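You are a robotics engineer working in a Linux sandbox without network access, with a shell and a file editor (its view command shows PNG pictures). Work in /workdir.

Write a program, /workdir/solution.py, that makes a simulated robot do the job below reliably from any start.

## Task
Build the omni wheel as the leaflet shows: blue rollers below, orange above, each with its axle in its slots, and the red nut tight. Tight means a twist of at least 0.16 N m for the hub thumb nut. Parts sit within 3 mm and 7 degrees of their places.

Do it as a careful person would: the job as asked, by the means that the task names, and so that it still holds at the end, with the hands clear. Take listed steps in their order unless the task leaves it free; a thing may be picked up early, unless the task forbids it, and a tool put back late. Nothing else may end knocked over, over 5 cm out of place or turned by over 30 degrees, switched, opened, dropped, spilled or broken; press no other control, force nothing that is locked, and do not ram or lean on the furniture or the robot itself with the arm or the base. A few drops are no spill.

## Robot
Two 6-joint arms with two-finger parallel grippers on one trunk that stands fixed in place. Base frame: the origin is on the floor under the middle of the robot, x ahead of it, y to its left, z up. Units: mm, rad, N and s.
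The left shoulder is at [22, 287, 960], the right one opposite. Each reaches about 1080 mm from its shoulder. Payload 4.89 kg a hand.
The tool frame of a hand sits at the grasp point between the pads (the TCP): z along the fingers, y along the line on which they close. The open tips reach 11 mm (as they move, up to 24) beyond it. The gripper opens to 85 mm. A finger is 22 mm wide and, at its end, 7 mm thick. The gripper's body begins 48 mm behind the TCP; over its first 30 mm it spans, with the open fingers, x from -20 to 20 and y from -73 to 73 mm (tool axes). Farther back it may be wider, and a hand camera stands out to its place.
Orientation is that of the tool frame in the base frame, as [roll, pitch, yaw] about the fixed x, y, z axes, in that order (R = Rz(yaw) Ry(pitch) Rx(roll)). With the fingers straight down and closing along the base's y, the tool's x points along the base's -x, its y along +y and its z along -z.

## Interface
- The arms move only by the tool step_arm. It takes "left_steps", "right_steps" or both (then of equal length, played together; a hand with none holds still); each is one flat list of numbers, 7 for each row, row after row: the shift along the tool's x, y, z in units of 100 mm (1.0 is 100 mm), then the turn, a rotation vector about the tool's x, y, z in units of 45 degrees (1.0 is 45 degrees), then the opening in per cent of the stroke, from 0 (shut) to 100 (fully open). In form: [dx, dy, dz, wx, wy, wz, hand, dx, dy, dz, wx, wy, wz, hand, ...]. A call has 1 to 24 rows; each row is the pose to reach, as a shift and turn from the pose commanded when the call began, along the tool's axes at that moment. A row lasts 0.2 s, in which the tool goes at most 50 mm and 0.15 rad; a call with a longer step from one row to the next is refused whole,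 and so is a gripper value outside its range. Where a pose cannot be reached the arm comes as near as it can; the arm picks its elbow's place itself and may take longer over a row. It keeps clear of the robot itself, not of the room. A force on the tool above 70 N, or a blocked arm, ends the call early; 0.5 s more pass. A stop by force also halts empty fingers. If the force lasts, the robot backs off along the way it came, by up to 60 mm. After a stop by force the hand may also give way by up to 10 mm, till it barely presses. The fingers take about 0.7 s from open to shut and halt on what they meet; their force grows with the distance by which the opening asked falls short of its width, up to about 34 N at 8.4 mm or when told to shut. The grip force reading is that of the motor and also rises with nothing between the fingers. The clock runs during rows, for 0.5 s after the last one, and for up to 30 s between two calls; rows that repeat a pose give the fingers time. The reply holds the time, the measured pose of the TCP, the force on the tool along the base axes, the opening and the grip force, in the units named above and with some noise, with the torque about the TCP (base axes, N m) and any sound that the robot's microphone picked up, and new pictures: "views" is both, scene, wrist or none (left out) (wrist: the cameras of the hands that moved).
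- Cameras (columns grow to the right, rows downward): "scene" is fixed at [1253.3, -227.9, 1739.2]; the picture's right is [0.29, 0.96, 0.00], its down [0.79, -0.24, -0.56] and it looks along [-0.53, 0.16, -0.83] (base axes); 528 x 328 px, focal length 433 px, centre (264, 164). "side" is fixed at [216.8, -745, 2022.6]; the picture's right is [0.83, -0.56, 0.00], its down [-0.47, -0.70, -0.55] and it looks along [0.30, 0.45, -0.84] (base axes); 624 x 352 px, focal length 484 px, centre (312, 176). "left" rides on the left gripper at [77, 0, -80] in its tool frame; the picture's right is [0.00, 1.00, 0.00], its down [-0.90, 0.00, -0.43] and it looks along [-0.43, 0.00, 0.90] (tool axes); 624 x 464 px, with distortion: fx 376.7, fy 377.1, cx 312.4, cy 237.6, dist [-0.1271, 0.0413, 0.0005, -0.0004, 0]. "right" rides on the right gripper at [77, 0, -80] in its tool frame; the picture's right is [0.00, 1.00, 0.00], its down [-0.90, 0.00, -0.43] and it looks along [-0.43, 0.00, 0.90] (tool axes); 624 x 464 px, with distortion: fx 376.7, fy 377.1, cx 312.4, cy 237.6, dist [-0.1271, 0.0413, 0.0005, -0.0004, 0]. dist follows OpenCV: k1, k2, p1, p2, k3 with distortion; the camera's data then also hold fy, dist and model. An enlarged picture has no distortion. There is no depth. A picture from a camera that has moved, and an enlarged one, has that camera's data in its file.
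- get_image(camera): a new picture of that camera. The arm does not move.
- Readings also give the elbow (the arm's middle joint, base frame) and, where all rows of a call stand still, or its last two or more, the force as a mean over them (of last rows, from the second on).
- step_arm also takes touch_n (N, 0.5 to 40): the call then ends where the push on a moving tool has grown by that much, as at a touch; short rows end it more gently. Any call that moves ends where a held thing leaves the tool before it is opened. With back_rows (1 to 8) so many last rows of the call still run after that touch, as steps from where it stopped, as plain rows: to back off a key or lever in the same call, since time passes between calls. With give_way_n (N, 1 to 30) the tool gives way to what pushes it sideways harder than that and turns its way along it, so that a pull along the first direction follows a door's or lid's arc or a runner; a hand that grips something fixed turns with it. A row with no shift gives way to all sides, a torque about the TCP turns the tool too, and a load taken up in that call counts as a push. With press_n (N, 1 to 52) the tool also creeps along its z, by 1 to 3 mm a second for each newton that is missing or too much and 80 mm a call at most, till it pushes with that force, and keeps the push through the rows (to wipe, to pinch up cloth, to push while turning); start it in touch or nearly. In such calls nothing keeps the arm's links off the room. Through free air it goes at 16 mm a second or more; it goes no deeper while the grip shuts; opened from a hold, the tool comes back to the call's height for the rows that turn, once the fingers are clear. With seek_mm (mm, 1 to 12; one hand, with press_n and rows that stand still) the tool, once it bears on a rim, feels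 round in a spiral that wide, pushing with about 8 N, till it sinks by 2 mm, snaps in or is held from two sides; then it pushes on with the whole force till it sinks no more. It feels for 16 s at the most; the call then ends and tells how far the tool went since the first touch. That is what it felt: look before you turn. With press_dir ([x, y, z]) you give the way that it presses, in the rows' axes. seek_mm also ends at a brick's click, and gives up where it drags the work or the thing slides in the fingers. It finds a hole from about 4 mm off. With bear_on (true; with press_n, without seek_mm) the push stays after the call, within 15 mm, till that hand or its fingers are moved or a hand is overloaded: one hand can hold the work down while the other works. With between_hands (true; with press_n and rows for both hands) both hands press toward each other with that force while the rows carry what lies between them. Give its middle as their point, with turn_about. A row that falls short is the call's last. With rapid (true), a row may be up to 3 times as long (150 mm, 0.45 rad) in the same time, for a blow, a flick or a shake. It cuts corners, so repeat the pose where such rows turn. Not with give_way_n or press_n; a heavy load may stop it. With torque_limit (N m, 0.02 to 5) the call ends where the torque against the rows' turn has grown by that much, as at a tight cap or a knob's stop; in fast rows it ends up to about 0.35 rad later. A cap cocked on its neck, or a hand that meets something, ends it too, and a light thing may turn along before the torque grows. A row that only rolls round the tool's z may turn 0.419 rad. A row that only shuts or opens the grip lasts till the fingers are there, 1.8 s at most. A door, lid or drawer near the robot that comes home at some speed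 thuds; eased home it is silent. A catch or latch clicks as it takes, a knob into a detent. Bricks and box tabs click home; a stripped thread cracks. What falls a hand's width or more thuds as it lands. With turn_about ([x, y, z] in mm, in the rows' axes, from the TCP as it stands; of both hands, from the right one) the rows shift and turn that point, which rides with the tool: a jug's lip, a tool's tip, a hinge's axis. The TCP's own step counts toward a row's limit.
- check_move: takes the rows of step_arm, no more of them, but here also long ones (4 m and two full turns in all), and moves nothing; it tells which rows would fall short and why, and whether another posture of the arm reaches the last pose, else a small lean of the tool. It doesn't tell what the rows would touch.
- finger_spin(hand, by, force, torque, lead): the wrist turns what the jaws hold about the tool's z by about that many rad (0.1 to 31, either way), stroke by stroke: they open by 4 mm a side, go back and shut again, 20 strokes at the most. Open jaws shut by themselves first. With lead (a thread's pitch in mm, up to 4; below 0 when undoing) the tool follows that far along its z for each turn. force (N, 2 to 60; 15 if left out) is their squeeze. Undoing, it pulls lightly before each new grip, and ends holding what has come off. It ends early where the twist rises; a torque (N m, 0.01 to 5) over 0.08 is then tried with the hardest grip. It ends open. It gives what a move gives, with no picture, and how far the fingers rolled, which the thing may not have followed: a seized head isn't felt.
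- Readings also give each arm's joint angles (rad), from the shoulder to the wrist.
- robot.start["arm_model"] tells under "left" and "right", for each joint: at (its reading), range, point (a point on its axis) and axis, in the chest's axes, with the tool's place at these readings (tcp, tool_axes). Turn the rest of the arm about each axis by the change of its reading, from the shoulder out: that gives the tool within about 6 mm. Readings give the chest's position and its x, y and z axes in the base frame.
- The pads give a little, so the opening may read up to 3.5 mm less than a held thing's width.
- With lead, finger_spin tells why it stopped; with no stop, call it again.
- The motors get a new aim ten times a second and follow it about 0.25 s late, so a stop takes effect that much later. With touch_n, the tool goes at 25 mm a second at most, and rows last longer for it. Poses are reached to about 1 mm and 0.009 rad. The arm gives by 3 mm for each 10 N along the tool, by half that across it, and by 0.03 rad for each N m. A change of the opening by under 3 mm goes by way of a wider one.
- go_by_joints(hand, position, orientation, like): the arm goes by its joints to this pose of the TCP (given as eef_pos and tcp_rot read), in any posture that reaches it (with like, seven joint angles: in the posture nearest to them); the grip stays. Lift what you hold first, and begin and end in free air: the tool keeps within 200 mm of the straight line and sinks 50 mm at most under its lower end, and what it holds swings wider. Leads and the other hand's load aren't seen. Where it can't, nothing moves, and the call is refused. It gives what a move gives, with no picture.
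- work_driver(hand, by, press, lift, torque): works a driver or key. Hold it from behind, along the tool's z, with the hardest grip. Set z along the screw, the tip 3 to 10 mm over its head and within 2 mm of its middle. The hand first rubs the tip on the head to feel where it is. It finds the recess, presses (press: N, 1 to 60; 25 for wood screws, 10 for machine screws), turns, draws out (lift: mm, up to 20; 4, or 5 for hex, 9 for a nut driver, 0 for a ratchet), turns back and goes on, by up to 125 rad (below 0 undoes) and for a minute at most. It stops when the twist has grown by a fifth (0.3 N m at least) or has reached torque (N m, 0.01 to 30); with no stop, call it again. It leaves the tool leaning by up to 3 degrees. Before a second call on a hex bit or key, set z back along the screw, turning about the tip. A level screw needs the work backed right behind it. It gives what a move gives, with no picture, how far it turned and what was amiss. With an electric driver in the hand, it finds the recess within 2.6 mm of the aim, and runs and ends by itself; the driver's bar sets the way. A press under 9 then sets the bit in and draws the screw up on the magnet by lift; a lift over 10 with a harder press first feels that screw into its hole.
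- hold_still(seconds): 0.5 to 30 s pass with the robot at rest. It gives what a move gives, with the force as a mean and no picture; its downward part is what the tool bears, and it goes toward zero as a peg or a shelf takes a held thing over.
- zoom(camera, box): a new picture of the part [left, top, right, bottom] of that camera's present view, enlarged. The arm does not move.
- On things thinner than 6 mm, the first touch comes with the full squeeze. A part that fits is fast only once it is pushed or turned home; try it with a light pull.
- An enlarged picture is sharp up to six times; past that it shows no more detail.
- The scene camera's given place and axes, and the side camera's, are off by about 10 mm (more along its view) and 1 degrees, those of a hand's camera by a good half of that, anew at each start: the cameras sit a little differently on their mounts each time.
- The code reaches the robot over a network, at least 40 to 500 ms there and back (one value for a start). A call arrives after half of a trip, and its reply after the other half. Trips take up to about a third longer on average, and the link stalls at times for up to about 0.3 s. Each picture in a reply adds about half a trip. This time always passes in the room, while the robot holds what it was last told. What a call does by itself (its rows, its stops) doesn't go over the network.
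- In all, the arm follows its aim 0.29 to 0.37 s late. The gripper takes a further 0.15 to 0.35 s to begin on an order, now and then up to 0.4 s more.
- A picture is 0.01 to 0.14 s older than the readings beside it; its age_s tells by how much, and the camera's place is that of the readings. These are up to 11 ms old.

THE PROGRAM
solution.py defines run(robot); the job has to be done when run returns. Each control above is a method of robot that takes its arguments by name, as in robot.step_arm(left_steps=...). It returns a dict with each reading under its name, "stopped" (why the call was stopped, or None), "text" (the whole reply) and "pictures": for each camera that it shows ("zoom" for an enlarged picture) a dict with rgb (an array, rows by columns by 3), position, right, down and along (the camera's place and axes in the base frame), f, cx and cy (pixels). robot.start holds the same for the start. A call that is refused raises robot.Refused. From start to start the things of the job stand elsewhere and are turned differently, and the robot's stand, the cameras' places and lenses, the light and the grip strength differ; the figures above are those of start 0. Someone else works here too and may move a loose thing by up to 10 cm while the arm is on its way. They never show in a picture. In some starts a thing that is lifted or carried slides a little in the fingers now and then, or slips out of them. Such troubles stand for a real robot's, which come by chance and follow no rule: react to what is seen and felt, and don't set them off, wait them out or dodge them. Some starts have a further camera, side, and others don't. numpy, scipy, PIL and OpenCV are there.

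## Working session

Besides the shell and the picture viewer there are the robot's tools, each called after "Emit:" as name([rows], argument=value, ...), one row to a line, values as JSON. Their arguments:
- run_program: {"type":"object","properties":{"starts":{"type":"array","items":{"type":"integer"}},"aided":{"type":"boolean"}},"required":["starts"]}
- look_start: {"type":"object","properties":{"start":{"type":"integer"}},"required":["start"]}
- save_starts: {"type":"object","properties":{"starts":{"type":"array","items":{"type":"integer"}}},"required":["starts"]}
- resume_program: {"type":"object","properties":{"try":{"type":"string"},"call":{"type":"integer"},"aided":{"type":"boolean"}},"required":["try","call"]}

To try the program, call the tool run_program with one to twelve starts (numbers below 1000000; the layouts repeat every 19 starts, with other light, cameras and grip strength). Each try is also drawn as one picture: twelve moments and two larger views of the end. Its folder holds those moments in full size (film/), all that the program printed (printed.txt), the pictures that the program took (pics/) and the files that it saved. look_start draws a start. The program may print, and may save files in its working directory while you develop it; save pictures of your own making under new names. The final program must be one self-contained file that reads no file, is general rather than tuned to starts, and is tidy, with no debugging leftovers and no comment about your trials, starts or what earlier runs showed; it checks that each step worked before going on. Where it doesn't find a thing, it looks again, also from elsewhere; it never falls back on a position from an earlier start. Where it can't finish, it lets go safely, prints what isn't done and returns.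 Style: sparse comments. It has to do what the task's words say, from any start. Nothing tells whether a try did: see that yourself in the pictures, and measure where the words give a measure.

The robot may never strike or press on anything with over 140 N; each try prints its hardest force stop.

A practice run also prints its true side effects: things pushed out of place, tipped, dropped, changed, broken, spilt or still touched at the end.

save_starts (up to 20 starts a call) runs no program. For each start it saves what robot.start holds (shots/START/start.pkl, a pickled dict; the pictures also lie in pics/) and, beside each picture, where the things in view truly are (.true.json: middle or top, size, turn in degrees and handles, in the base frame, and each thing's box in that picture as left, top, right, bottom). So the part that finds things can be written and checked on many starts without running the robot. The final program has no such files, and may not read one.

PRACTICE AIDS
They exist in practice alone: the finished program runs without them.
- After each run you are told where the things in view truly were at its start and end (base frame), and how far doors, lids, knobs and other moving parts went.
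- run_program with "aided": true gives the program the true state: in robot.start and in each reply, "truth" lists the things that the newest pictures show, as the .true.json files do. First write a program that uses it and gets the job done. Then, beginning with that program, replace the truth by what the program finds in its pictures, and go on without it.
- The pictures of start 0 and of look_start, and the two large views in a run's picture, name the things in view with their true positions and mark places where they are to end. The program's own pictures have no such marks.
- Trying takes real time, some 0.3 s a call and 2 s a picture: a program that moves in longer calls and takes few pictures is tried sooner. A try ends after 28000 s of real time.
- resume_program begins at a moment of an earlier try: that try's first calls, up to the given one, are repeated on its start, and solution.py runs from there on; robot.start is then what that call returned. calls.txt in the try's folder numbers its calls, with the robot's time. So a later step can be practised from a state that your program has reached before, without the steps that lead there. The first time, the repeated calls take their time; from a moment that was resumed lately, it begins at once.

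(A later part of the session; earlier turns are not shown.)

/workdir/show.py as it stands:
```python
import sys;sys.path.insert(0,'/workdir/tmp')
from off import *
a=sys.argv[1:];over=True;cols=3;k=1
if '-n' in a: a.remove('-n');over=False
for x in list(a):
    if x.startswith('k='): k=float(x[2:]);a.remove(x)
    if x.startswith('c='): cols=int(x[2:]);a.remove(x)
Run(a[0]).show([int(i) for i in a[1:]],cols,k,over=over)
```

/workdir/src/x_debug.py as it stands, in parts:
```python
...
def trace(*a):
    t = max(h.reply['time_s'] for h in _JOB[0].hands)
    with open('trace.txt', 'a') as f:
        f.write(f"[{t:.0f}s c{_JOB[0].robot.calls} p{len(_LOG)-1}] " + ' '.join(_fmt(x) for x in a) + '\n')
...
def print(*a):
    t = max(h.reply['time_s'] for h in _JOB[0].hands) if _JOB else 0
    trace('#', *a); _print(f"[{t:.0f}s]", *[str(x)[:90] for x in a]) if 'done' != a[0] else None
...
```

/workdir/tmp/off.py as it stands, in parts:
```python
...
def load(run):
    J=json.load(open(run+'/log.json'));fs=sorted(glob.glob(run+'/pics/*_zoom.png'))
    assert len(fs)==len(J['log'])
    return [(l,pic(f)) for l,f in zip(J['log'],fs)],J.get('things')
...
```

```bash
cd /workdir; for r in 3 7 9 16 6; do echo == $r; grep -A60 "\] nut" runs/012_start$r/trace.txt | grep -v "pick\|held" | cut -c1-200 | head -36 | tail -16; done
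```

```text
== 3
[704s c344 p78] twists [0. 0. 0.46 0.46] tips -0.18 [-4.4 -3.8 24.2]
[708s c346 p78] # Trying again: the fingers slid down the nut on to the cover.
[717s c351 p80] nut [ 0.59 0.52 16.93] -1.07 [-0.02 -0.06 1. ]
[730s c356 p80]   ! right stopped in row 3 (right hand): the torque grew by the amount asked; the commanded pose is now the measured one {}
[730s c356 p80] stroke [-0.21 0.04 -2.45] 2.57 [ 0.2 -0.4 -0.4] [-0.01 -0.02 -0.06]
[737s c360 p80]   regrip [ 0.19 0.24 -0.35] [0.6 0.1 0.3] 31.0
[749s c367 p80] twists [0. 0. 0.12 0.27 0.3 0.2 0.37 0.52] tips -0.25 [-2. -2.9 23.5]
[752s c369 p80] # Trying again: the fingers slid down the nut on to the cover.
[761s c374 p82] nut [ 0.47 0.35 17.29] -0.71 [-0.02 -0.04 1. ]
[775s c379 p82]   ! right stopped in row 3 (right hand): the torque grew by the amount asked; the commanded pose is now the measured one {}
[775s c379 p82] stroke [ 1.02 -0.71 -1.82] 2.44 [-0.4 -0.1 -0.1] [-0.03 0.06 -0.03]
[782s c383 p82]   regrip [-0.08 0.29 0.58] [-0.4 0.7 0.6] 31.4
[792s c389 p82] twists [0. 0. 0.29 0.3 0.36 0.35 0.49] tips -0.02 [ 1.6 -2.2 25.3]
[796s c391 p82] # Trying again: the fingers slid down the nut on to the cover.
[805s c396 p84] nut [ 0.65 0.47 17.01] -0.99 [-0.01 -0.05 1. ]
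[818s c401 p84]   ! right stopped in row 4 (right hand): the torque grew by the amount asked; the commanded pose is now the measured one {}
== 7
[675s c312 p74]   regrip [-0.25 -1.03 -0.04] [ 0. 1.1 -0.9] 31.1
[680s c313 p74] stroke [-0.05 -1.43 -1.14] -2.6 [-2.7 -2.1 11.9] [-0.03 0.11 0. ]
[690s c317 p74]   regrip [ 0.25 -0.03 0.16] [-0.8 -2.6 0.6] 31.0
[695s c318 p74] stroke [ 0.25 -0.03 -1.04] -2.6 [-3. -2.1 11.6] [-0.05 0.13 0.03]
[705s c322 p74]   regrip [-0.75 0.17 0.36] [-0.3 0.2 0.5] 31.5
[709s c323 p74] stroke [-0.05 -0.73 -0.74] -2.6 [-1.2 -2.7 11.7] [-0.05 0.11 0.04]
[720s c327 p74]   regrip [-0.65 -0.03 0.36] [ 0.3 -0.7 0.3] 31.8
[724s c328 p74] stroke [-0.15 -0.63 -0.74] -2.6 [-2.6 -3.7 11.4] [-0.03 0.13 0. ]
[734s c332 p74]   regrip [-0.25 0.07 0.66] [-0.4 0.5 0.2] 32.0
[736s c333 p74]   ! right stopped in row 6 (right hand): the torque grew by the amount asked; the commanded pose is now the measured one {}
[736s c333 p74] stroke [ 0.25 -0.43 -0.64] 1.41 [-1.2 0.4 2.8] [ 0.01 0.04 -0.15]
[745s c337 p74]   regrip [-0.05 0.27 0.66] [1. 0.3 0.5] 31.3
[756s c343 p74] twists [0. 0. 0.03 0.14 0.29 0.43 0.38] tips 1.36 [-1.5 -2.9 22. ]
[769s c350 p76] nut [ 0.52 0.44 17.4 ] -0.6 [-0.02 -0.04 1. ]
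[769s c350 p76] # done nut_on
[769s c350 p76] # The wheel is built and its nut is tight.
== 9
[588s c337 p77]   regrip [ 0.34 -0.9 -0.08] [-0.9 -0.2 -1. ] 31.4
[592s c338 p77] stroke [ 0.44 -0.8 -1.48] -2.6 [-3.5 -1.4 12.4] [-0.04 0.11 0.03]
[601s c342 p77]   regrip [0.54 0.2 0.72] [-0.5 -0.3 -0.1] 32.0
[603s c343 p77]   ! right stopped in row 6 (right hand): the torque grew by the amount asked; the commanded pose is now the measured one {}
[603s c343 p77] stroke [ 0.64 0.3 -0.08] 1.39 [ 0. -0.2 0.5] [-0.06 0.15 -0.07]
[610s c347 p77]   regrip [0.54 0.2 0.32] [-0.2 -0.1 0.2] 31.6
[628s c360 p77] twists [0. 0. 0.29 0.31 0.33 0.43 0.3 0.26 0.26 0.27 0.19 0.16 0.13 0.13] tips 0.42 [-1.7 -3.7 22.2]
[631s c362 p77] # Trying again: the fingers slid down the nut on to the cover.
[639s c367 p79] nut [ 0.19 0.62 17.76] -0.24 [-0.03 -0.04 1. ]
[650s c372 p79]   ! right stopped in row 3 (right hand): the torque grew by the amount asked; the commanded pose is now the measured one {}
[650s c372 p79] stroke [ 0.94 0.56 -0.75] 2.56 [0.3 1.4 0.6] [ 0.01 0.05 -0.06]
[657s c376 p79]   regrip [-0.06 -0.84 0.85] [-0.5 1.4 0.2] 30.6
[666s c382 p79] twists [0. 0. 0.21 0.29 0.34 0.42 0.42] tips 5.15 [-3.2 -2.2 23.2]
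[677s c389 p81] nut [ 0.19 0.64 17.48] -0.52 [-0.02 -0.05 1. ]
[677s c389 p81] # done nut_on
[677s c389 p81] # The wheel is built and its nut is tight.
== 16
[723s c411 p99]   regrip [-0.37 0.24 0.35] [-0.4 -0.1 0.5] 31.4
[727s c412 p99] stroke [-0.17 -0.46 -0.85] -2.6 [-3.2 -1.4 13.6] [-0.01 0.13 0.06]
[736s c416 p99]   regrip [-0.47 -0.26 1.05] [-0.6 1.3 0.7] 30.7
[738s c417 p99]   ! right stopped in row 6 (right hand): the torque grew by the amount asked; the commanded pose is now the measured one {}
[738s c417 p99] stroke [-0.07 0.14 0.35] 1.39 [ 1.2 -0.6 1. ] [ 0.01 0.02 -0.02]
[744s c421 p99]   regrip [0.13 0.04 0.75] [ 0.4 -1.2 0.9] 31.7
[754s c428 p99] twists [ 0. 0. 0.04 0.01 -0.01 0. 0.09 0.26] tips 4.15 [-2.7 -4.2 23.3]
[760s c430 p99] stroke [ 0.43 0.74 -3.35] -2.77 [ 0.7 -1. 10.2] [0.01 0.14 0.36]
[769s c434 p99]   regrip [ 0.53 -0.46 0.05] [0.4 0.5 1.7] 31.6
[770s c435 p99]   ! right stopped in row 3 (right hand): the torque grew by the amount asked; the commanded pose is now the measured one {}
[770s c435 p99] stroke [ 0.73 -0.46 -0.55] 2.57 [-0.6 -0.5 0. ] [ 0. -0.03 -0.09]
[776s c439 p99]   regrip [-0.47 0.04 -0.35] [ 0.3 0.7 -0.1] 31.4
[783s c444 p99] twists [0. 0. 0.26 0.28 0.42 0.55] tips 4.95 [-4.9 -3.8 22.5]
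[794s c451 p101] nut [ 0.18 0.61 17.52] -0.48 [-0.01 -0.04 1. ]
[794s c451 p101] # done nut_on
[794s c451 p101] # The wheel is built and its nut is tight.
== 6
[580s c331 p74] twists [0. 0. 0.04 0.24 0.4 0.62] tips -0.78 [-0.9 -4.2 23.3]
[583s c333 p74] # Trying again: the fingers slid down the nut on to the cover.
[591s c338 p76] nut [ 0.59 0.43 17.16] -0.84 [-0.02 -0.06 1. ]
[603s c343 p76]   ! right stopped in row 3 (right hand): the torque grew by the amount asked; the commanded pose is now the measured one {}
[603s c343 p76] stroke [ 0.53 -0.2 -1.69] 2.48 [ 0.1 -0.9 -0.3] [ 0.03 -0.01 -0.07]
[610s c347 p76]   regrip [ 0.43 -0.3 -0.59] [-0.1 -1.7 0.5] 31.6
[615s c351 p76] twists [0. 0. 0.37 0.3 0.4 ] tips -1.19 [-2.4 -4.1 25.7]
[619s c353 p76] # Trying again: the fingers slid down the nut on to the cover.
[627s c358 p78] nut [ 0.6 0.24 17.41] -0.59 [-0.01 -0.06 1. ]
[638s c363 p78]   ! right stopped in row 3 (right hand): the torque grew by the amount asked; the commanded pose is now the measured one {}
[638s c363 p78] stroke [-0.19 0.47 -2.43] 2.38 [0.3 0.3 0.3] [-0.02 0.07 -0.1 ]
[644s c367 p78]   regrip [ 0.41 -0.03 0.07] [-0.1 -0.2 -0.4] 32.1
[649s c370 p78] twists [0. 0. 0.37 0.37] tips -0.93 [-3.6 -1.9 26.1]
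[652s c372 p78] # Trying again: the fingers slid down the nut on to the cover.
[660s c377 p80] nut [ 0.52 0.58 16.97] -1.03 [-0.01 -0.07 1. ]
[672s c382 p80]   ! right stopped in row 3 (right hand): the torque grew by the amount asked; the commanded pose is now the measured one {}
```

```bash
cd /workdir && for r in 1 3 11 12 16; do echo == $r; grep -B3 -A3 "Trying again: trouble" runs/012_start$r/trace.txt | cut -c1-220; done; grep -v "^$" runs/012_start12/calls.txt | sed -n '88,100p' | cut -c1-300
```

```text
== 1
[92s c47 p16] pocket 3 [[ 0.42 -0.24 0.66] [ 1.58 0.08 0.64]] 0.8
[92s c47 p16] pick right blue roller [ 649. -364. 753.]
[105s c55 p18]   held [-0.01 0. 17.28] [ 1. 0. -0.01] 21.8 tool [-0.07 -0.07 -1. ]
[110s c56 p18] # Trying again: trouble with the blue roller: it left the fingers.
[116s c60 p19] pocket 3 [[ 0.72 -0.23 0.64] [ 0.83 0.06 0.63]] 0.84
[116s c60 p19] pocket 2 [[-0.1 -0.31 0.25] [-0.54 -0.4 0.25]] 0.91
[116s c60 p19] pick right blue roller [671. -45. 753.]
--
[379s c212 p52] pick right orange roller [ 737. -476. 753.]
[391s c219 p54]   held [ 0.92 0. 16.3 ] [ 1. -0.01 -0.01] 21.2 tool [-0.05 -0.09 -1. ]
[394s c220 p54]   ! right stopped in row 11 (right hand): the held thing left the tool; the commanded pose is now the measured one {}
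[394s c220 p54] # Trying again: trouble with the orange roller: stopped in row 11 (right hand): the held thing left the tool; the commanded pose is now the measured one.
[399s c224 p55] pocket 2 [[ 0.93 -0.2 0.13] [ 0.84 -0.22 0.13]] 0.73
[399s c224 p55] pocket 3 [[ 0.72 -0.35 -0.01] [ 0.67 -0.16 -0.01]] 0.91
[399s c224 p55] pocket 1 [[ 1.34 -0.1 -0.4 ] [ 1.14 -0.55 -0.4 ]] 0.8
--
[413s c232 p59] pick right orange roller [ 857. -462. 753.]
[424s c239 p61]   held [-0.5 0. 17.5] [-1. -0. 0.] 21.2 tool [ 0.1 -0.03 -0.99]
[428s c240 p61]   ! right stopped in row 16 (right hand): the held thing left the tool; the commanded pose is now the measured one {}
[428s c240 p61] # Trying again: trouble with the orange roller: stopped in row 16 (right hand): the held thing left the tool; the commanded pose is now the measured one.
[434s c244 p62] pocket 2 [[ 1.15 -0.24 0.11] [ 1.12 -0.26 0.11]] 0.72
[434s c244 p62] pocket 3 [[ 0.67 -0.36 -0.03] [ 0.71 -0.15 -0.03]] 0.92
[434s c244 p62] pocket 1 [[ 1.39 -0.07 -0.42] [ 1.15 -0.56 -0.42]] 0.78
--
[588s c326 p86] pick right orange roller [ 738. -419. 753.]
[602s c333 p88]   held [-1.49 0. 17.7 ] [-1. -0. -0.03] 21.3 tool [-0. 0. -1.]
[606s c334 p88]   ! right stopped in row 16 (right hand): the held thing left the tool; the commanded pose is now the measured one {}
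[606s c334 p88] # Trying again: trouble with the orange roller: stopped in row 16 (right hand): the held thing left the tool; the commanded pose is now the measured one.
[611s c338 p89] pocket 2 [[ 1.01 -0.41 0.01] [ 1.48 -0.49 0. ]] 0.79
[611s c338 p89] pocket 3 [[-0.28 -0.23 -0.6 ] [ 0.23 -0.37 -0.61]] 0.99
[611s c338 p89] pocket 1 [[ 1.4 -0.34 -0.16] [ 0.92 -0.49 -0.16]] 0.84
== 3
[148s c75 p23] pick left blue roller [873. 178. 754.]
[160s c82 p25]   held [-0.65 0. 18.15] [ 1. 0. -0.06] 21.7 tool [ 0. -0. -1.]
[163s c83 p25]   ! left stopped in row 8 (left hand): the held thing left the tool; the commanded pose is now the measured one {}
[163s c83 p25] # Trying again: trouble with the blue roller: stopped in row 8 (left hand): the held thing left the tool; the commanded pose is now the measured one.
[167s c86 p26] pocket 1 [[-0.23 -0.42 0.42] [ 1.3 -0.7 0.39]] 0.9
[167s c86 p26] pick left blue roller [814. 115. 754.]
[181s c95 p29]   held [-0.64 0. 17.87] [ 1. 0. -0.01] 21.1 tool [-0.06 0.07 -1. ]
== 11
[490s c253 p68] pick right cover plate [ 900. -230. 755.]
[503s c260 p70]   held [-0.6 0. 23.41] [-0. 0. -1.] 43.0 tool [ 0. 0. -1.]
[505s c261 p70]   ! right stopped in row 10 (right hand): the held thing left the tool; the commanded pose is now the measured one {}
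[505s c261 p70] # Trying again: trouble with the cover plate: stopped in row 10 (right hand): the held thing left the tool; the commanded pose is now the measured one.
[509s c264 p71] pocket 3 [[ 0.58 -0.16 0.38] [ 0.69 -0.27 0.38]] 0.67
[509s c264 p71] pocket 2 [[-0.02 0.35 -0.02] [-0.35 0.56 -0.03]] 0.79
[509s c264 p71] pocket 4 [[ 0.12 -0.1 0.64] [ 0.46 0.35 0.64]] 0.87
== 12
[174s c90 p27] pick left blue roller [718. 400. 754.]
[188s c97 p29]   held [-0.36 0. 17.04] [-1. 0. -0.] 22.0 tool [ 0.02 -0.1 -0.99]
[191s c98 p29]   ! left stopped in row 11 (left hand): the held thing left the tool; the commanded pose is now the measured one {'heard': 'thud'}
[191s c98 p29] # Trying again: trouble with the blue roller: stopped in row 11 (left hand): the held thing left the tool; the commanded pose is now the measured one.
[198s c102 p30] pocket 1 [[ 0.21 -0.44 -0.01] [-0.07 -0.1 -0.01]] 0.8
[198s c102 p30] pocket 2 [[ 0.21 -0.49 -0.4 ] [-0.3 -0.36 -0.4 ]] 0.81
[198s c102 p30] pick left blue roller [743. 210. 754.]
== 16
[402s c250 p66] pick left orange roller [778. 513. 753.]
[413s c257 p68]   held [-0.23 0. 17.49] [1. 0.01 0. ] 20.7 tool [-0.08 -0.06 -0.99]
[418s c258 p68]   ! left stopped in row 19 (left hand): the held thing left the tool; the commanded pose is now the measured one {}
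[418s c258 p68] # Trying again: trouble with the orange roller: stopped in row 19 (left hand): the held thing left the tool; the commanded pose is now the measured one.
[422s c261 p69] pocket 2 [[ 1.17 -0.53 -0.13] [ 2.78 -0.64 -0.16]] 0.74
[422s c261 p69] pocket 3 [[-0.27 0.64 0.45] [ 0.14 0.44 0.45]] 0.91
[422s c261 p69] pocket 1 [[ 0.87 -0.47 -0.06] [ 0.59 -0.04 -0.06]] 0.88
88 170.9 s step_arm
89 173.5 s step_arm
90 173.8 s zoom
91 177.8 s step_arm
92 178.2 s zoom
93 182.2 s step_arm
94 182.6 s zoom
95 184.4 s step_arm
96 186.6 s step_arm
97 188.4 s step_arm
98 191.3 s step_arm
99 193.1 s step_arm
100 195.4 s step_arm
```

```bash
cd /workdir && grep -v "pocket" runs/012_start1/trace.txt | cut -c1-210 | sed -n '1,90p'
```

```text
[55s c28 p11] stock [713.37 -75.03 755.07] [] spo[836 276] cov[ 790 -320] blu[ 649 -364] blu[ 648 -423] blu[809  62] blu[642 358] blu[ 845 -109] ora[729 248] ora[ 736 -476] ora[ 857 -462] ora[738  56] ora[ 843 
[55s c28 p11] # done survey
[62s c30 p12] pick right blue roller [ 846. -109. 753.]
[73s c37 p14]   held [ 1.28 0. 17.54] [ 1. 0. -0.01] 21.0 tool [-0.07 -0.07 -1. ]
[84s c43 p15] down [ 2.03 -0.38 0.03] [ 0.9 -0.3 0.8] [ 1.38 0.35 17.47] [ 1. 0.02 -0. ]
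[92s c47 p16] pick right blue roller [ 649. -364. 753.]
[105s c55 p18]   held [-0.01 0. 17.28] [ 1. 0. -0.01] 21.8 tool [-0.07 -0.07 -1. ]
[110s c56 p18] # Trying again: trouble with the blue roller: it left the fingers.
[116s c60 p19] pick right blue roller [671. -45. 753.]
[128s c67 p21]   held [-0.37 0. 20.19] [ 1. -0.01 0. ] 21.3 tool [ 0.17 -0.1 -0.98]
[138s c73 p22] down [ 0.72 -1.83 -0.53] [0.6 1.4 1.6] [-0.92 0.42 20.48] [ 1. -0. 0.01]
[145s c78 p23] pick right blue roller [ 649. -424. 753.]
[159s c85 p25]   held [ 1.73 0. 18.12] [ 1. 0. -0.] 21.7 tool [-0.01 -0.11 -0.99]
[171s c92 p26] down [-0.06 -0.46 -0.52] [-0.6 0.1 2.5] [ 1.18 0.39 18.69] [1. 0.04 0. ]
[179s c97 p27] pick left blue roller [810. 62. 753.]
[196s c105 p29]   held [-1.03 0. 17.76] [ 1. 0. -0.01] 21.5 tool [-0.07 -0.05 -1. ]
[207s c112 p30] down [ 0.04 -0.88 0.44] [-0.7 0.9 4.8] [-0.59 -0.05 17.94] [ 1. 0.03 -0.01]
[215s c117 p31] pick left blue roller [642. 358. 753.]
[227s c124 p33]   held [ 0.02 0. 15.38] [ 1. -0.01 -0. ] 21.9 tool [-0.1 0.02 -0.99]
[240s c131 p34] down [0.61 0.17 0.34] [-0.3 2. 3.5] [-0.37 -0.09 15.61] [ 1. 0.03 -0. ]
[248s c136 p35] pick left spoke plate [836. 276. 770.]
[262s c144 p37]   held [ 1.83 0. 26.88] [-0. -0. -1.] 29.5 tool [ 0. -0. -1.]
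[279s c150 p38] mount [ 1.34 -0.9 -0.32] [ 1.96 -0.14 26.96] [-0. -0. -1.] True
[286s c155 p39] plate [ 1.49 -0.8 23.35] 35.79 [-0. -0. 1.]
[286s c155 p39] # done layer blue roller spoke plate
[288s c157 p40] pick left orange roller [739. 57. 753.]
[300s c165 p42]   held [-0.79 0. 17.86] [-1. -0. -0.05] 20.7 tool [-0. 0. -1.]
[309s c171 p43] down [1.47 0.86 0.43] [-1.5 0. 6.7] [-0.6 -0.31 17.79] [-1. -0. -0.05]
[316s c175 p44] pick left orange roller [729. 249. 753.]
[330s c183 p46]   held [-0.07 0. 19.41] [-1. 0. -0.] 21.0 tool [ 0.03 -0.09 -1. ]
[341s c190 p47] down [-0.55 -0.19 0.17] [0.4 0.6 2.9] [-1.09 0.03 19.3 ] [-1. -0.07 0.03]
[347s c194 p48] pick right orange roller [ 844. -219. 753.]
[363s c202 p50]   held [-0.04 0. 22.18] [-1. 0. -0.01] 21.3 tool [ 0.1 -0.03 -0.99]
[373s c208 p51] down [-0.08 0.82 0.92] [-0.1 -0.1 0.3] [ 0.84 0.46 21.46] [-1. 0.01 0. ]
[379s c212 p52] pick right orange roller [ 737. -476. 753.]
[391s c219 p54]   held [ 0.92 0. 16.3 ] [ 1. -0.01 -0.01] 21.2 tool [-0.05 -0.09 -1. ]
[394s c220 p54]   ! right stopped in row 11 (right hand): the held thing left the tool; the commanded pose is now the measured one {}
[394s c220 p54] # Trying again: trouble with the orange roller: stopped in row 11 (right hand): the held thing left the tool; the commanded pose is now the measured one.
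[399s c224 p55] pick right orange roller [ 744. -312. 753.]
[408s c230 p58] # Trying again: the orange roller is not where it was.
[413s c232 p59] pick right orange roller [ 857. -462. 753.]
[424s c239 p61]   held [-0.5 0. 17.5] [-1. -0. 0.] 21.2 tool [ 0.1 -0.03 -0.99]
[428s c240 p61]   ! right stopped in row 16 (right hand): the held thing left the tool; the commanded pose is now the measured one {}
[428s c240 p61] # Trying again: trouble with the orange roller: stopped in row 16 (right hand): the held thing left the tool; the commanded pose is now the measured one.
[434s c244 p62] pick right orange roller [ 778. -156. 753.]
[453s c253 p65]   held [-0.61 0. 18.92] [ 1. 0. -0.] 21.5 tool [-0. 0. -1.]
[460s c258 p66] down [0.9 0.47 0.19] [2.2 0.8 5.7] [-0.52 0.58 19.15] [ 1. -0.01 -0.01]
[468s c263 p67] pick left orange roller [748. 776. 753.]
[485s c270 p70] # Trying again: the orange roller is not where it was.
[511s c281 p75] stock [713.81 -78.46 777.88] [] cov[ 790 -320] ora[ 738 -419] ora[ 797 -241] ora[ 717 -151] ora[ 775 -125] thu[ 639 -524] leaflet [[914. -88. 740.07]]
[511s c281 p75] pick right orange roller [ 718. -151. 753.]
[527s c290 p77]   held [-0.41 0. 19.89] [ 1. -0.01 -0.01] 21.7 tool [ 0. -0.01 -1. ]
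[538s c296 p78] down [0.54 0.09 0.6 ] [ 0.4 -1.2 2.9] [-0.34 0.16 20.15] [ 1. -0. -0.01]
[547s c301 p79] pick right orange roller [ 775. -125. 753.]
[557s c307 p81] # Trying again: the fingers met something 5 mm above the orange roller.
[561s c310 p82] pick right orange roller [ 797. -242. 753.]
[573s c317 p84]   held [-0.4 0. 19.09] [ 1. -0.02 0.03] 21.2 tool [ 0.13 -0.28 -0.95]
[581s c321 p85] down [-1. 0.63 0.48] [ 0.5 -0.5 1.2] [ 0.04 0.33 18.38] [ 1. -0.03 0.02]
[588s c326 p86] pick right orange roller [ 738. -419. 753.]
[602s c333 p88]   held [-1.49 0. 17.7 ] [-1. -0. -0.03] 21.3 tool [-0. 0. -1.]
[606s c334 p88]   ! right stopped in row 16 (right hand): the held thing left the tool; the commanded pose is now the measured one {}
[606s c334 p88] # Trying again: trouble with the orange roller: stopped in row 16 (right hand): the held thing left the tool; the commanded pose is now the measured one.
[611s c338 p89] pick right orange roller [ 751. -132. 753.]
[623s c344 p91] # Trying again: the fingers met something 7 mm above the orange roller.
[627s c347 p92] pick right orange roller [ 760. -101. 776.]
[638s c354 p94]   held [ 0.26 0. 21.35] [ 1. 0. -0.] 21.6 tool [ 0.09 -0.05 -1. ]
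[649s c359 p95] down [0.4 0.2 1.14] [ 1.2 -1.2 6. ] [ 0.5 0.38 21.91] [ 1. -0.01 -0.01]
[658s c364 p96] pick right orange roller [ 760. -102. 776.]
[674s c374 p99]   held [-0.36 0. 19.28] [ 1. 0. -0.] 21.7 tool [-0. 0. -1.]
[686s c381 p100] down [0.77 1.45 0.35] [-0.7 -1.7 3.4] [-0.27 0.51 19.52] [1. 0. 0.]
[710s c396 p105] stock [713.64 -73.18 778.21] [] cov[ 790 -320] ora[ 654 -200] ora[ 716 -147] ora[ 774 -120] ora[747 775] thu[ 638 -524] leaflet [[914. -88. 740.07]]
[710s c396 p105] pick right orange roller [ 716. -147. 753.]
[724s c403 p107] # Trying again: the fingers met something 6 mm above the orange roller.
[729s c406 p108] pick right orange roller [ 775. -121. 753.]
[740s c413 p110]   held [ 1.29 0. 18.67] [ 1. -0.01 -0.01] 22.3 tool [ 0. 0.01 -1. ]
[748s c417 p111] down [-0.32 1.12 0.93] [-0.6 -0.9 1.7] [ 0.6 0.32 19.05] [ 1. -0.02 -0.01]
[757s c422 p112] pick right orange roller [ 655. -201. 753.]
[769s c429 p114]   held [-1.1 0. 18.7] [1. 0. 0.03] 20.6 tool [-0.1 0.02 -1. ]
[778s c434 p115] down [ 0.49 -0.61 0.51] [-2. 0. 7.3] [-0.94 0.02 18.57] [ 1. -0.04 0.05]
[786s c439 p116] pick right cover plate [ 790. -320. 756.]
[798s c446 p118]   held [-0.73 0. 22.35] [-0. -0. -1.] 42.0 tool [ 0. -0. -1.]
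[811s c452 p119] mount [0.57 1.08 9.17] [-0.6 0.38 22.54] [-0. -0. -1.] True
[815s c453 p119]   ! right stopped in row 2 (right hand): it sank and bears again, or is held from two sides; the commanded pose is now the measured one {'the right tool went since the first touch': [-1.1, -0.9
[815s c453 p119] seek [-0.53 0.18 -0.03] {'stopped': 'stopped in row 2 (right hand): it sank and bears again, or is held from two sides; the commanded pose is now the measured one', 'the right tool went since t
[817s c454 p119] mount [-0.43 0.28 -0.03] True
[823s c459 p120] plate [0.21 0.68 9.9 ] -0.55 [-0. 0. 1.]
[823s c459 p120] # done layer orange roller cover plate
[827s c461 p121] nut [ -70.75 -451.75 -39.28] -57.28 [-0.03 -0.01 1. ]
[827s c461 p121] pick right thumb nut [ 642. -525. 749.]
[835s c466 p122]   held [ 1.49 0. 19.04] [-0. -0. -1.] 31.4 tool [ 0.01 -0. -1. ]
```

View /workdir/runs/012_start12/film.png

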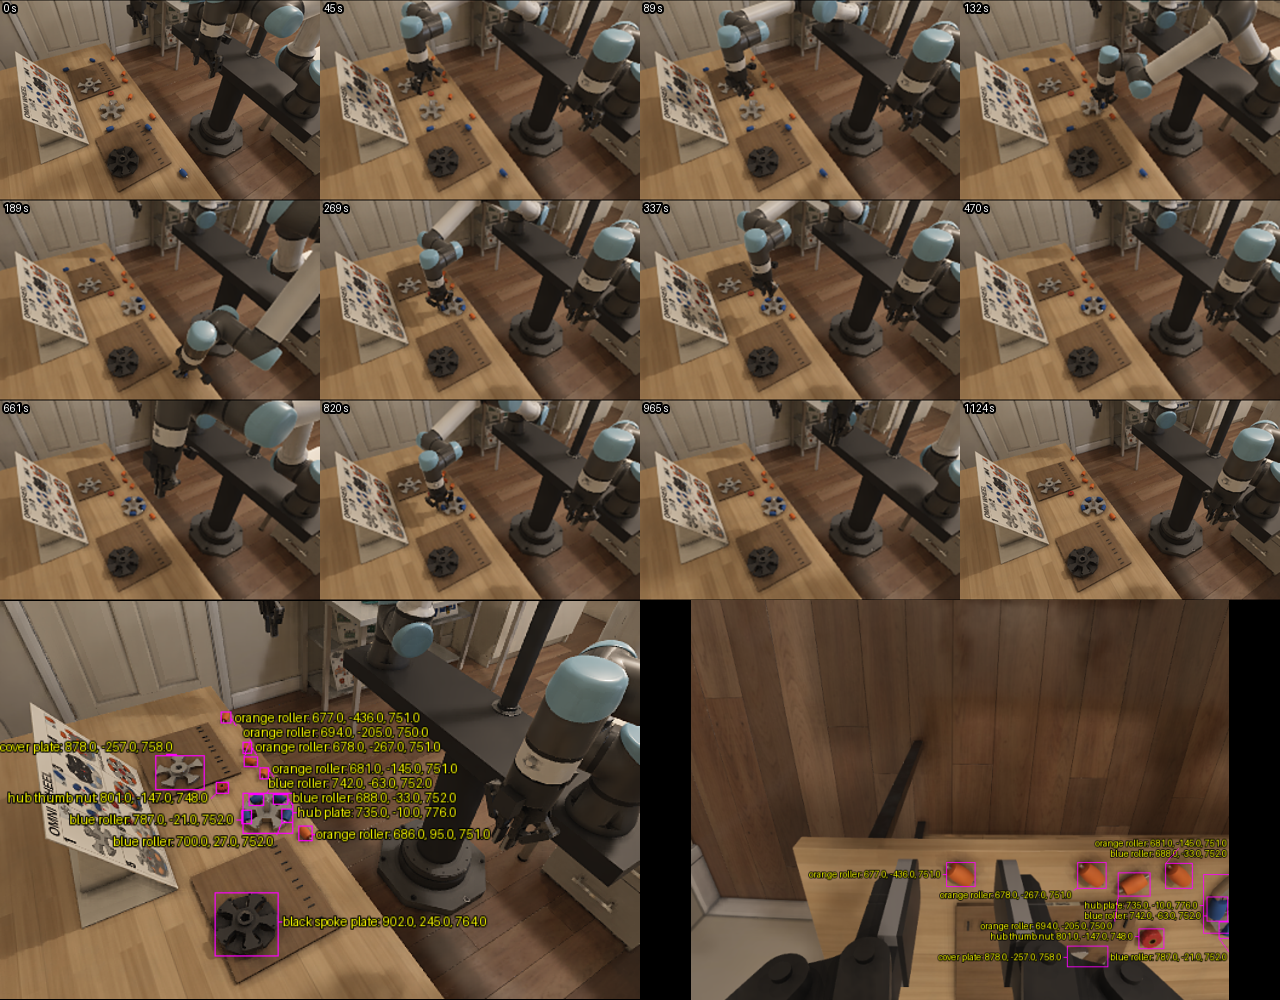

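```bash
cd /workdir && cat > tmp/t12.py <<'EOF'
import re,sys,glob,numpy as np
def arrs(l): return [np.array(x.split(),float) for x in re.findall(r'\[([-\d\. e]+)\]', l.split(']',1)[1])]
for f in sorted(glob.glob(f'runs/{sys.argv[1]}_start*/trace.txt')):
    out=[]; held=None
    for l in open(f):
        if '] pick' in l: name=l.split()[5][:3]
        if '  held' in l: held=arrs(l)
        if '] down' in l and held is not None:
            a=arrs(l); out.append(f"{name}{a[2][0]-held[0][0]:+.1f},{a[2][2]-held[0][2]:+.1f}"); held=None
        if '] mount' in l and held is not None:
            a=arrs(l); out.append(f"{name}{a[1][0]-held[0][0]:+.1f},{a[1][2]-held[0][2]:+.1f}"); held=None
        if 'Trying again: trouble with' in l: out.append('SLIP')
    print(f.split('/')[1], ' '.join(out))
EOF
python3 tmp/t12.py 012; for r in 16 3; do grep -v pocket runs/012_start$r/trace.txt | grep -B3 -A9 "Trying again: trouble" | cut -c1-230; done
```

```text
012_start1 blu+0.1,-0.1 SLIP blu-0.6,+0.3 blu-0.6,+0.6 blu+0.4,+0.2 blu-0.4,+0.2 spo+0.1,+0.1 ora+0.2,-0.1 ora-1.0,-0.1 ora+0.9,-0.7 SLIP SLIP ora+0.1,+0.2 ora+0.1,+0.3 ora+0.4,-0.7 SLIP ora+0.2,+0.6 ora+0.1,+0.2 ora-0.7,+0.4 ora+0.2,-0.1 cov+0.1,+0.2 thu+0.8,-1.2
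012_start11 blu-0.0,+0.2 blu-0.4,+0.2 blu-0.0,-0.1 blu-0.1,-0.2 blu-2.6,+0.3 spo+0.1,-0.3 ora-0.0,-0.2 ora+0.5,-0.3 ora-0.1,-0.4 ora-0.2,+0.2 ora-0.2,+0.1 SLIP cov+0.1,+0.0 thu-0.1,+0.1
012_start12 blu-0.4,+0.3 blu+0.4,-0.1 SLIP blu+0.2,+0.5 blu+0.1,+0.7 blu-0.1,+0.1 blu-0.6,+0.8 blu+0.0,+0.4 blu-0.6,+0.7 blu-0.1,+0.1 blu-0.5,+0.4
012_start14 blu-0.1,-0.5 blu-0.4,+0.6 blu-0.7,+0.1 blu+0.0,+0.1 blu-0.1,+0.6 spo-0.4,+0.1 ora+0.4,-0.1 ora+0.4,-0.3 ora+0.1,+0.1 ora+0.6,-0.3 ora+0.1,-0.3 cov+0.5,+2.2 thu-0.2,+0.0
012_start16 blu+0.1,+0.1 blu-0.0,-0.3 blu-0.2,+0.4 blu-0.6,+0.2 blu+0.3,+0.0 spo+0.1,+0.2 ora+0.3,-0.1 ora+0.4,-0.5 ora+0.1,+0.2 SLIP ora+0.5,-0.1 ora+0.0,+0.2 ora+0.4,-0.0 cov-0.1,-0.2 thu+0.9,-0.8
012_start3 blu-0.2,+0.5 SLIP blu-0.7,+0.6 blu-0.2,+0.2 blu-0.6,+0.8 blu+0.1,-0.1 spo+1.1,-0.1 ora-0.1,+0.2 ora+0.3,-0.1 ora+0.3,-0.4 ora+0.3,-0.1 ora+0.3,-0.4 cov-0.1,+0.3 thu+1.0,-0.8
012_start5 blu+0.3,-0.2 blu+0.2,+0.1 blu+0.1,+0.2 blu+0.1,+0.1 blu+0.1,-0.0 spo+0.1,-0.3 ora+0.4,+0.1 ora-0.0,-0.0 ora+0.1,-0.1 ora-0.2,+0.3 ora+0.1,-0.4 cov+0.0,+0.3 thu+0.5,-0.1
012_start6 blu-0.1,+0.5 blu-0.5,+0.7 blu+0.4,-0.1 blu-0.4,+0.5 blu-0.5,+0.1 spo-0.1,+0.1 ora-0.0,-0.6 ora-0.0,-0.6 ora+0.8,-0.3 ora+0.4,-0.1 ora+0.2,-0.3 cov+0.8,+0.2 thu+0.6,-0.4
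012_start7 blu+0.4,-0.2 blu+0.2,+0.1 blu-0.3,+0.0 blu-0.6,+0.2 blu-0.6,+0.4 spo-0.4,+0.2 ora-0.1,-0.3 ora+0.3,-0.3 ora+0.3,+0.0 ora+0.7,-0.2 ora+0.5,-0.1 cov+0.0,-0.0 thu+0.5,-0.7
012_start9 blu+0.3,+0.1 blu+0.4,-0.1 blu-0.1,+0.3 blu-0.3,+0.1 blu+0.1,-0.1 spo+0.1,+0.1 ora+0.1,+0.1 ora+0.2,-0.1 ora+0.3,-0.6 ora+0.7,-0.1 ora+0.9,-0.8 cov+0.2,+0.1 thu+0.8,-0.6
[402s c250 p66] pick left orange roller [778. 513. 753.]
[413s c257 p68]   held [-0.23 0. 17.49] [1. 0.01 0. ] 20.7 tool [-0.08 -0.06 -0.99]
[418s c258 p68]   ! left stopped in row 19 (left hand): the held thing left the tool; the commanded pose is now the measured one {}
[418s c258 p68] # Trying again: trouble with the orange roller: stopped in row 19 (left hand): the held thing left the tool; the commanded pose is now the measured one.
[422s c261 p69] pick left orange roller [759. 108. 753.]
[431s c267 p72] # Trying again: the orange roller is not where it was.
[437s c269 p73] pick right orange roller [ 972. -274. 753.]
[454s c277 p75]   held [ 0.49 0. 22.47] [ 1. -0. -0.05] 21.3 tool [ 0.09 0. -1. ]
[463s c282 p76] down [0.31 0.42 0.81] [ 0.4 -2.6 2.6] [ 0.95 0.05 22.4 ] [ 1. -0. -0.05]
[484s c297 p81] stock [734.18 59.91 778.24] [] cov[ 890 -118] ora[772 153] ora[761  -1] ora[786 175] thu[ 684 -211] leaflet [[1014. -88. 740.05]]
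[484s c297 p81] pick right orange roller [762. -2. 753.]
[498s c304 p83]   held [ 0.29 0. 19.3 ] [ 1. 0. -0.] 21.5 tool [ 0. -0. -1.]
[506s c308 p84] down [-0.27 -0.4 0.43] [0.7 0.6 2.8] [ 0.29 0.02 19.55] [ 1. -0. -0.]
[148s c75 p23] pick left blue roller [873. 178. 754.]
[160s c82 p25]   held [-0.65 0. 18.15] [ 1. 0. -0.06] 21.7 tool [ 0. -0. -1.]
[163s c83 p25]   ! left stopped in row 8 (left hand): the held thing left the tool; the commanded pose is now the measured one {}
[163s c83 p25] # Trying again: trouble with the blue roller: stopped in row 8 (left hand): the held thing left the tool; the commanded pose is now the measured one.
[167s c86 p26] pick left blue roller [814. 115. 754.]
[181s c95 p29]   held [-0.64 0. 17.87] [ 1. 0. -0.01] 21.1 tool [-0.06 0.07 -1. ]
[189s c99 p30] down [-0. -1.5 -0.56] [1.1 2.1 3. ] [-1.38 0.38 18.47] [ 1. 0.06 -0.01]
[197s c104 p31] pick left blue roller [725. 512. 754.]
[213s c111 p33]   held [-1.1 0. 17.71] [ 1. -0. -0.01] 21.8 tool [-0.02 0.09 -1. ]
[222s c115 p34] down [ 0.6 -0.98 -0.18] [ 0.6 -0.7 2.9] [-1.34 0.28 17.92] [ 1. -0. -0.01]
[230s c120 p35] pick right blue roller [ 986. -313. 754.]
[248s c128 p37]   held [-0.26 0. 24.09] [ 1. -0.01 -0.07] 21.3 tool [ 0.16 -0.13 -0.98]
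[257s c132 p38] down [-1.12 -1.02 -0.43] [0.8 1.2 4.1] [-0.85 -0.07 24.86] [ 1. -0.03 -0.06]
```

```bash
cd /workdir && grep -v pocket runs/012_start14/trace.txt | grep -B3 -A4 "Trying again: the fingers met\|has moved" | cut -c1-230; grep -v pocket runs/012_start16/trace.txt | grep -B4 -A6 "wheel has moved" | cut -c1-230;  grep -v pocket runs/012_start11/trace.txt | grep -B3 -A8 "has moved\|trouble with" | cut -c1-230
```

```text
[148s c86 p26]   held [ 0.71 0. 17.59] [-1. -0.01 0. ] 21.8 tool [ 0.03 0.1 -0.99]
[159s c92 p27] down [-0.07 -1.03 0.32] [-0.2 0.3 1.2] [ 0.02 -0.36 17.66] [-1. -0.06 0.01]
[165s c96 p28] pick left blue roller [710. 473. 752.]
[174s c102 p30] # Trying again: the fingers met something 5 mm above the blue roller.
[180s c105 p31] pick right blue roller [ 675. -156. 752.]
[196s c113 p33]   held [ 0.75 0. 17.6 ] [-1. -0. -0.06] 21.8 tool [-0.01 -0. -1. ]
[202s c117 p34] down [-0.2 -0.09 -0.33] [-0.4 -0.8 1.4] [ 0.76 -0.29 17.68] [-1. -0.01 -0.06]
[210s c122 p35] pick left blue roller [710. 473. 750.]
[222s c129 p37] # Trying again: the fingers met something 5 mm above the blue roller.
[228s c132 p38] pick left blue roller [709. 473. 750.]
[240s c139 p40]   held [ 1.15 0. 22.55] [-1. -0. 0.03] 20.5 tool [ 0.1 0.03 -0.99]
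[250s c144 p41] down [ 0.99 -0.55 4.34] [0.9 0.2 0.4] [ 1.07 0.08 23.13] [-1. 0. 0.02]
[258s c150 p42] down [ 0.58 -0.3 3.58] [ 0.1 -0.2 -0.6] [ 1.07 0.09 23.13] [-1. 0. 0.01]
--
[491s c286 p73] # done layer orange roller cover plate
[499s c289 p74] nut [165.91 -32.9 -40.38] -58.38 [-0.04 0.01 1. ]
[499s c289 p74] pick left thumb nut [877. 15. 747.]
[501s c291 p75] # Trying again: the thumb nut has moved.
[507s c296 p77] nut [122.27 55.12 -34.87] -52.87 [-0.07 -0.08 0.99]
[507s c296 p77] pick left thumb nut [833. 103. 753.]
[516s c301 p78]   held [-0.82 0. 20.7 ] [-0. -0. -1.] 31.9 tool [ 0. -0.01 -1. ]
[527s c307 p79] mount [-0. -0. 0.39] [-1.03 -0.4 20.7 ] [ 0.01 -0.03 -1. ] True
[88s c51 p17]   held [ 0.06 0. 69.41] [ 0. -0. -1.] 7.7 tool [-0. 0. -1.]
[88s c51 p17] set_down hub plate [730. 60. 740.]
[98s c59 p19] pick left blue roller [775. 195. 753.]
[107s c66 p21]   held [ 1.24 0. 17.44] [ 1. 0.01 -0. ] 21.7 tool [-0.1 0.03 -1. ]
[111s c68 p22] # Trying again: the wheel has moved.
[113s c69 p22] set_down blue roller [854. 148. 740.]
[133s c82 p26] pick left hub plate [813. 59. 755.]
[140s c87 p27]   held [ 1.03 0. 70.29] [ 0. -0.01 -1. ] 7.1 tool [-0.01 -0. -1. ]
[140s c87 p27] set_down hub plate [730. 60. 740.]
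[150s c95 p29] pick left blue roller [855. 148. 750.]
[160s c102 p31]   held [-1.47 0. 17.62] [ 1. -0.01 -0.01] 21.1 tool [-0.01 0.1 -1. ]
[226s c119 p34]   held [-0.95 0. 17.27] [-1. 0. -0.05] 20.8 tool [-0. -0. -1.]
[235s c123 p35] down [-0.47 0.71 0.38] [-0.3 -0.4 5.5] [-3.57 -0.32 17.57] [-1. -0.04 -0.08]
[243s c127 p36] pick left spoke plate [898. 214. 769.]
[250s c131 p38] # Trying again: the spoke plate has moved.
[262s c134 p39] pick left spoke plate [904. 211. 771.]
[289s c143 p42]   held [-0.64 0. 25.76] [ 0. 0. -1.] 29.1 tool [-0. 0. -1.]
[309s c152 p43] mount [ 1. 0.13 -0.09] [-0.58 -0.16 25.5 ] [ 0. -0. -1.] True
[316s c157 p44] plate [ 0.9 -0.64 23.3 ] 35.83 [ 0. -0. 1.]
[316s c157 p44] # done layer blue roller spoke plate
[318s c159 p45] pick left orange roller [871. 87. 752.]
[330s c166 p47]   held [ 0.37 0. 16.96] [-1. 0. -0.] 21.5 tool [ 0.03 -0.1 -0.99]
[338s c170 p48] down [ 0.38 -1.49 3.39] [ 0.1 0.9 -1.1] [ 0.34 -0.18 16.71] [-1. -0.01 -0. ]
--
[490s c253 p68] pick right cover plate [ 900. -230. 755.]
[503s c260 p70]   held [-0.6 0. 23.41] [-0. 0. -1.] 43.0 tool [ 0. 0. -1.]
[505s c261 p70]   ! right stopped in row 10 (right hand): the held thing left the tool; the commanded pose is now the measured one {}
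[505s c261 p70] # Trying again: trouble with the cover plate: stopped in row 10 (right hand): the held thing left the tool; the commanded pose is now the measured one.
[509s c264 p71] pick right cover plate [ 853. -115. 751.]
[524s c271 p73]   held [ 0.73 0. 24.16] [-0. 0. -1.] 43.9 tool [-0. -0.07 -1. ]
[535s c276 p74] mount [ 0.5 -0.91 9. ] [ 0.86 0.43 24.2 ] [-0. 0.01 -1. ] True
[540s c277 p74]   ! right stopped in row 2 (right hand): it sank and bears again, or is held from two sides; the commanded pose is now the measured one {'the right tool went since the first touch': [-0.5, 1.7, -9.5]}
[540s c277 p74] seek [-0.2 0.49 -0.4 ] {'stopped': 'stopped in row 2 (right hand): it sank and bears again, or is held from two sides; the commanded pose is now the measured one', 'the right tool went since the first touch': [-0.5
[542s c278 p74] mount [-0.2 0.59 -0.5 ] True
[548s c283 p75] plate [0.09 0.64 9.45] 0.09 [-0. 0. 1.]
[548s c283 p75] # done layer orange roller cover plate
```

```bash
cd /workdir && python3 show.py 012_start16 69 70 71 72 c=2 k=0.8 && cp tmp/m1.png tmp/m2.png && python3 show.py 012_start1 55 56 57 58 c=2 k=0.8; python3 -c "
import json;d=json.load(open('shots/12/pics/000_scene.true.json')) if False else None"; ls shots | head -30; ls shots/12 shots/12/pics 2>/dev/null; python3 -c "import mujoco" 2>&1 | tail -1
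```

```text
0
1
10
11
12
13
14
15
16
17
18
2
3
4
5
6
7
8
9
shots/12:
pics
start.pkl

shots/12/pics:
000_left.json
000_left.png
000_left.true.json
000_right.json
000_right.png
000_right.true.json
000_scene.json
000_scene.png
000_scene.true.json
000_side.json
000_side.png
000_side.true.json
```

View /workdir/tmp/m2.png

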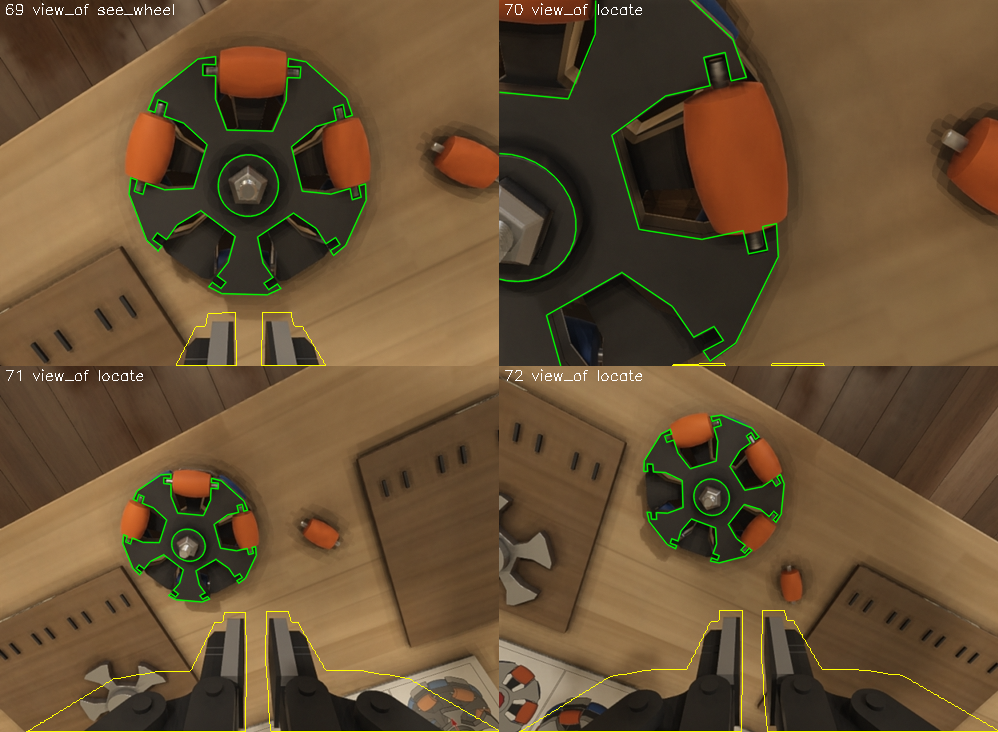

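View /workdir/tmp/m1.png

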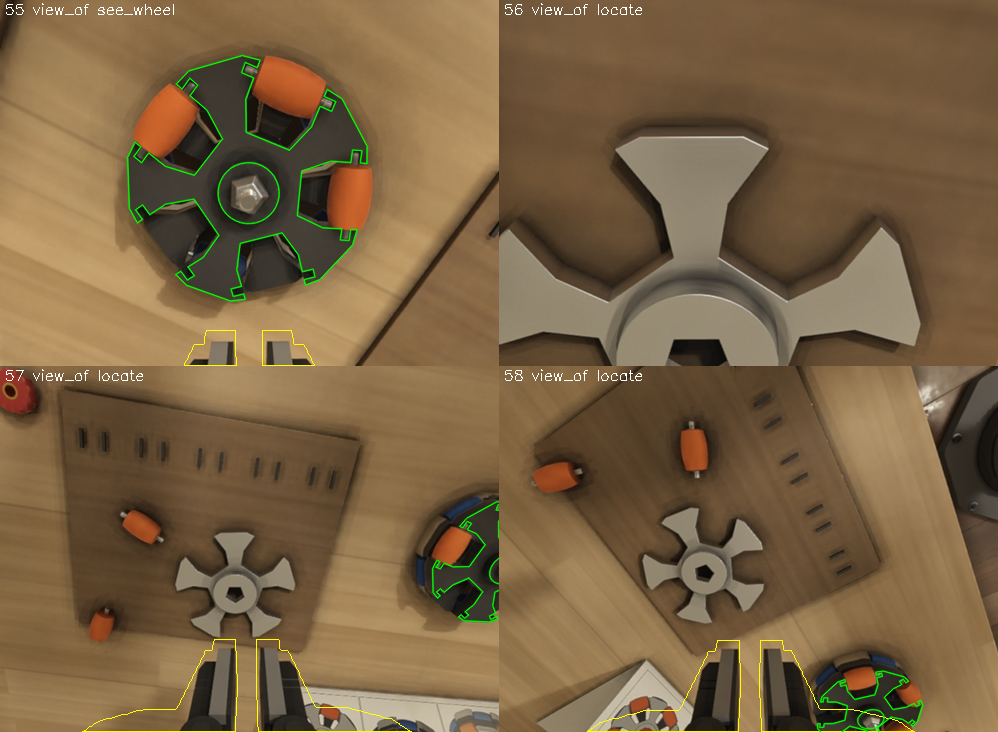

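```bash
cd /workdir && python3 -c "
import json;d=json.load(open('shots/12/pics/000_scene.true.json'));print(type(d)); L=d if isinstance(d,list) else d.get('things',d)
for t in L: print(str(t)[:260])" | cut -c1-260 | head -20
```

```text
<class 'dict'>
{'name': 'hub plate', 'centre': [839.0, -37.0, 776.0], 'size': [119.0, 124.0, 71.0], 'yaw': -83.0, 'tilt': 0, 'foot_top_z': [740.0, 811.0], 'box': [164, 164, 206, 198]}
{'name': 'black spoke plate', 'centre': [902.0, 245.0, 764.0], 'size': [122.0, 124.0, 33.0], 'yaw': 7.0, 'tilt': 0, 'foot_top_z': [748.0, 781.0], 'box': [177, 240, 229, 292]}
{'name': 'cover plate', 'centre': [878.0, -257.0, 758.0], 'size': [119.0, 124.0, 20.0], 'yaw': -175.0, 'tilt': 0, 'foot_top_z': [748.0, 767.0], 'box': [128, 127, 168, 155]}
{'name': 'blue roller', 'centre': [718.0, 400.0, 751.0], 'size': [22.0, 45.0, 22.0], 'yaw': -168.0, 'tilt': 22, 'foot_top_z': [734.0, 767.0], 'box': [295, 276, 310, 292]}
{'name': 'blue roller', 'centre': [888.0, 64.0, 751.0], 'size': [22.0, 45.0, 22.0], 'yaw': -88.0, 'tilt': 22, 'foot_top_z': [734.0, 767.0], 'box': [173, 206, 189, 216]}
{'name': 'blue roller', 'centre': [794.0, -479.0, 751.0], 'size': [22.0, 45.0, 22.0], 'yaw': -140.0, 'tilt': 22, 'foot_top_z': [734.0, 767.0], 'box': [147, 95, 158, 102]}
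{'name': 'blue roller', 'centre': [958.0, -465.0, 750.0], 'size': [22.0, 45.0, 22.0], 'yaw': -85.0, 'tilt': 141, 'foot_top_z': [733.0, 766.0], 'box': [102, 110, 115, 118]}
{'name': 'blue roller', 'centre': [736.0, 148.0, 759.0], 'size': [22.0, 45.0, 22.0], 'yaw': 8.0, 'tilt': 12, 'foot_top_z': [744.0, 773.0], 'box': [239, 203, 251, 215]}
{'name': 'orange roller', 'centre': [723.0, -76.0, 751.0], 'size': [22.0, 45.0, 22.0], 'yaw': -35.0, 'tilt': 22, 'foot_top_z': [734.0, 767.0], 'box': [211, 154, 219, 164]}
{'name': 'orange roller', 'centre': [686.0, 95.0, 751.0], 'size': [22.0, 45.0, 22.0], 'yaw': -170.0, 'tilt': 22, 'foot_top_z': [734.0, 767.0], 'box': [246, 185, 257, 197]}
{'name': 'orange roller', 'centre': [677.0, -436.0, 751.0], 'size': [22.0, 45.0, 22.0], 'yaw': 141.0, 'tilt': 22, 'foot_top_z': [734.0, 767.0], 'box': [182, 91, 190, 100]}
{'name': 'orange roller', 'centre': [678.0, -267.0, 751.0], 'size': [22.0, 45.0, 22.0], 'yaw': -37.0, 'tilt': 22, 'foot_top_z': [734.0, 767.0], 'box': [200, 116, 207, 125]}
{'name': 'orange roller', 'centre': [694.0, -205.0, 750.0], 'size': [22.0, 45.0, 22.0], 'yaw': -143.0, 'tilt': 131, 'foot_top_z': [733.0, 767.0], 'box': [201, 128, 212, 136]}
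{'name': 'hub thumb nut', 'centre': [801.0, -147.0, 748.0], 'size': [32.0, 32.0, 16.0], 'yaw': -48.0, 'tilt': 0, 'foot_top_z': [740.0, 756.0], 'box': [178, 149, 188, 158]}
{'name': 'omni cover board', 'centre': [848.0, -310.0, 746.0], 'size': [260.0, 230.0, 11.0], 'yaw': -90.0, 'tilt': 0, 'foot_top_z': [740.0, 751.0], 'box': [109, 100, 199, 167]}
{'name': 'omni spoke board', 'centre': [848.0, 210.0, 746.0], 'size': [260.0, 230.0, 11.0], 'yaw': -90.0, 'tilt': 0, 'foot_top_z': [740.0, 751.0], 'box': [157, 195, 283, 316]}
```

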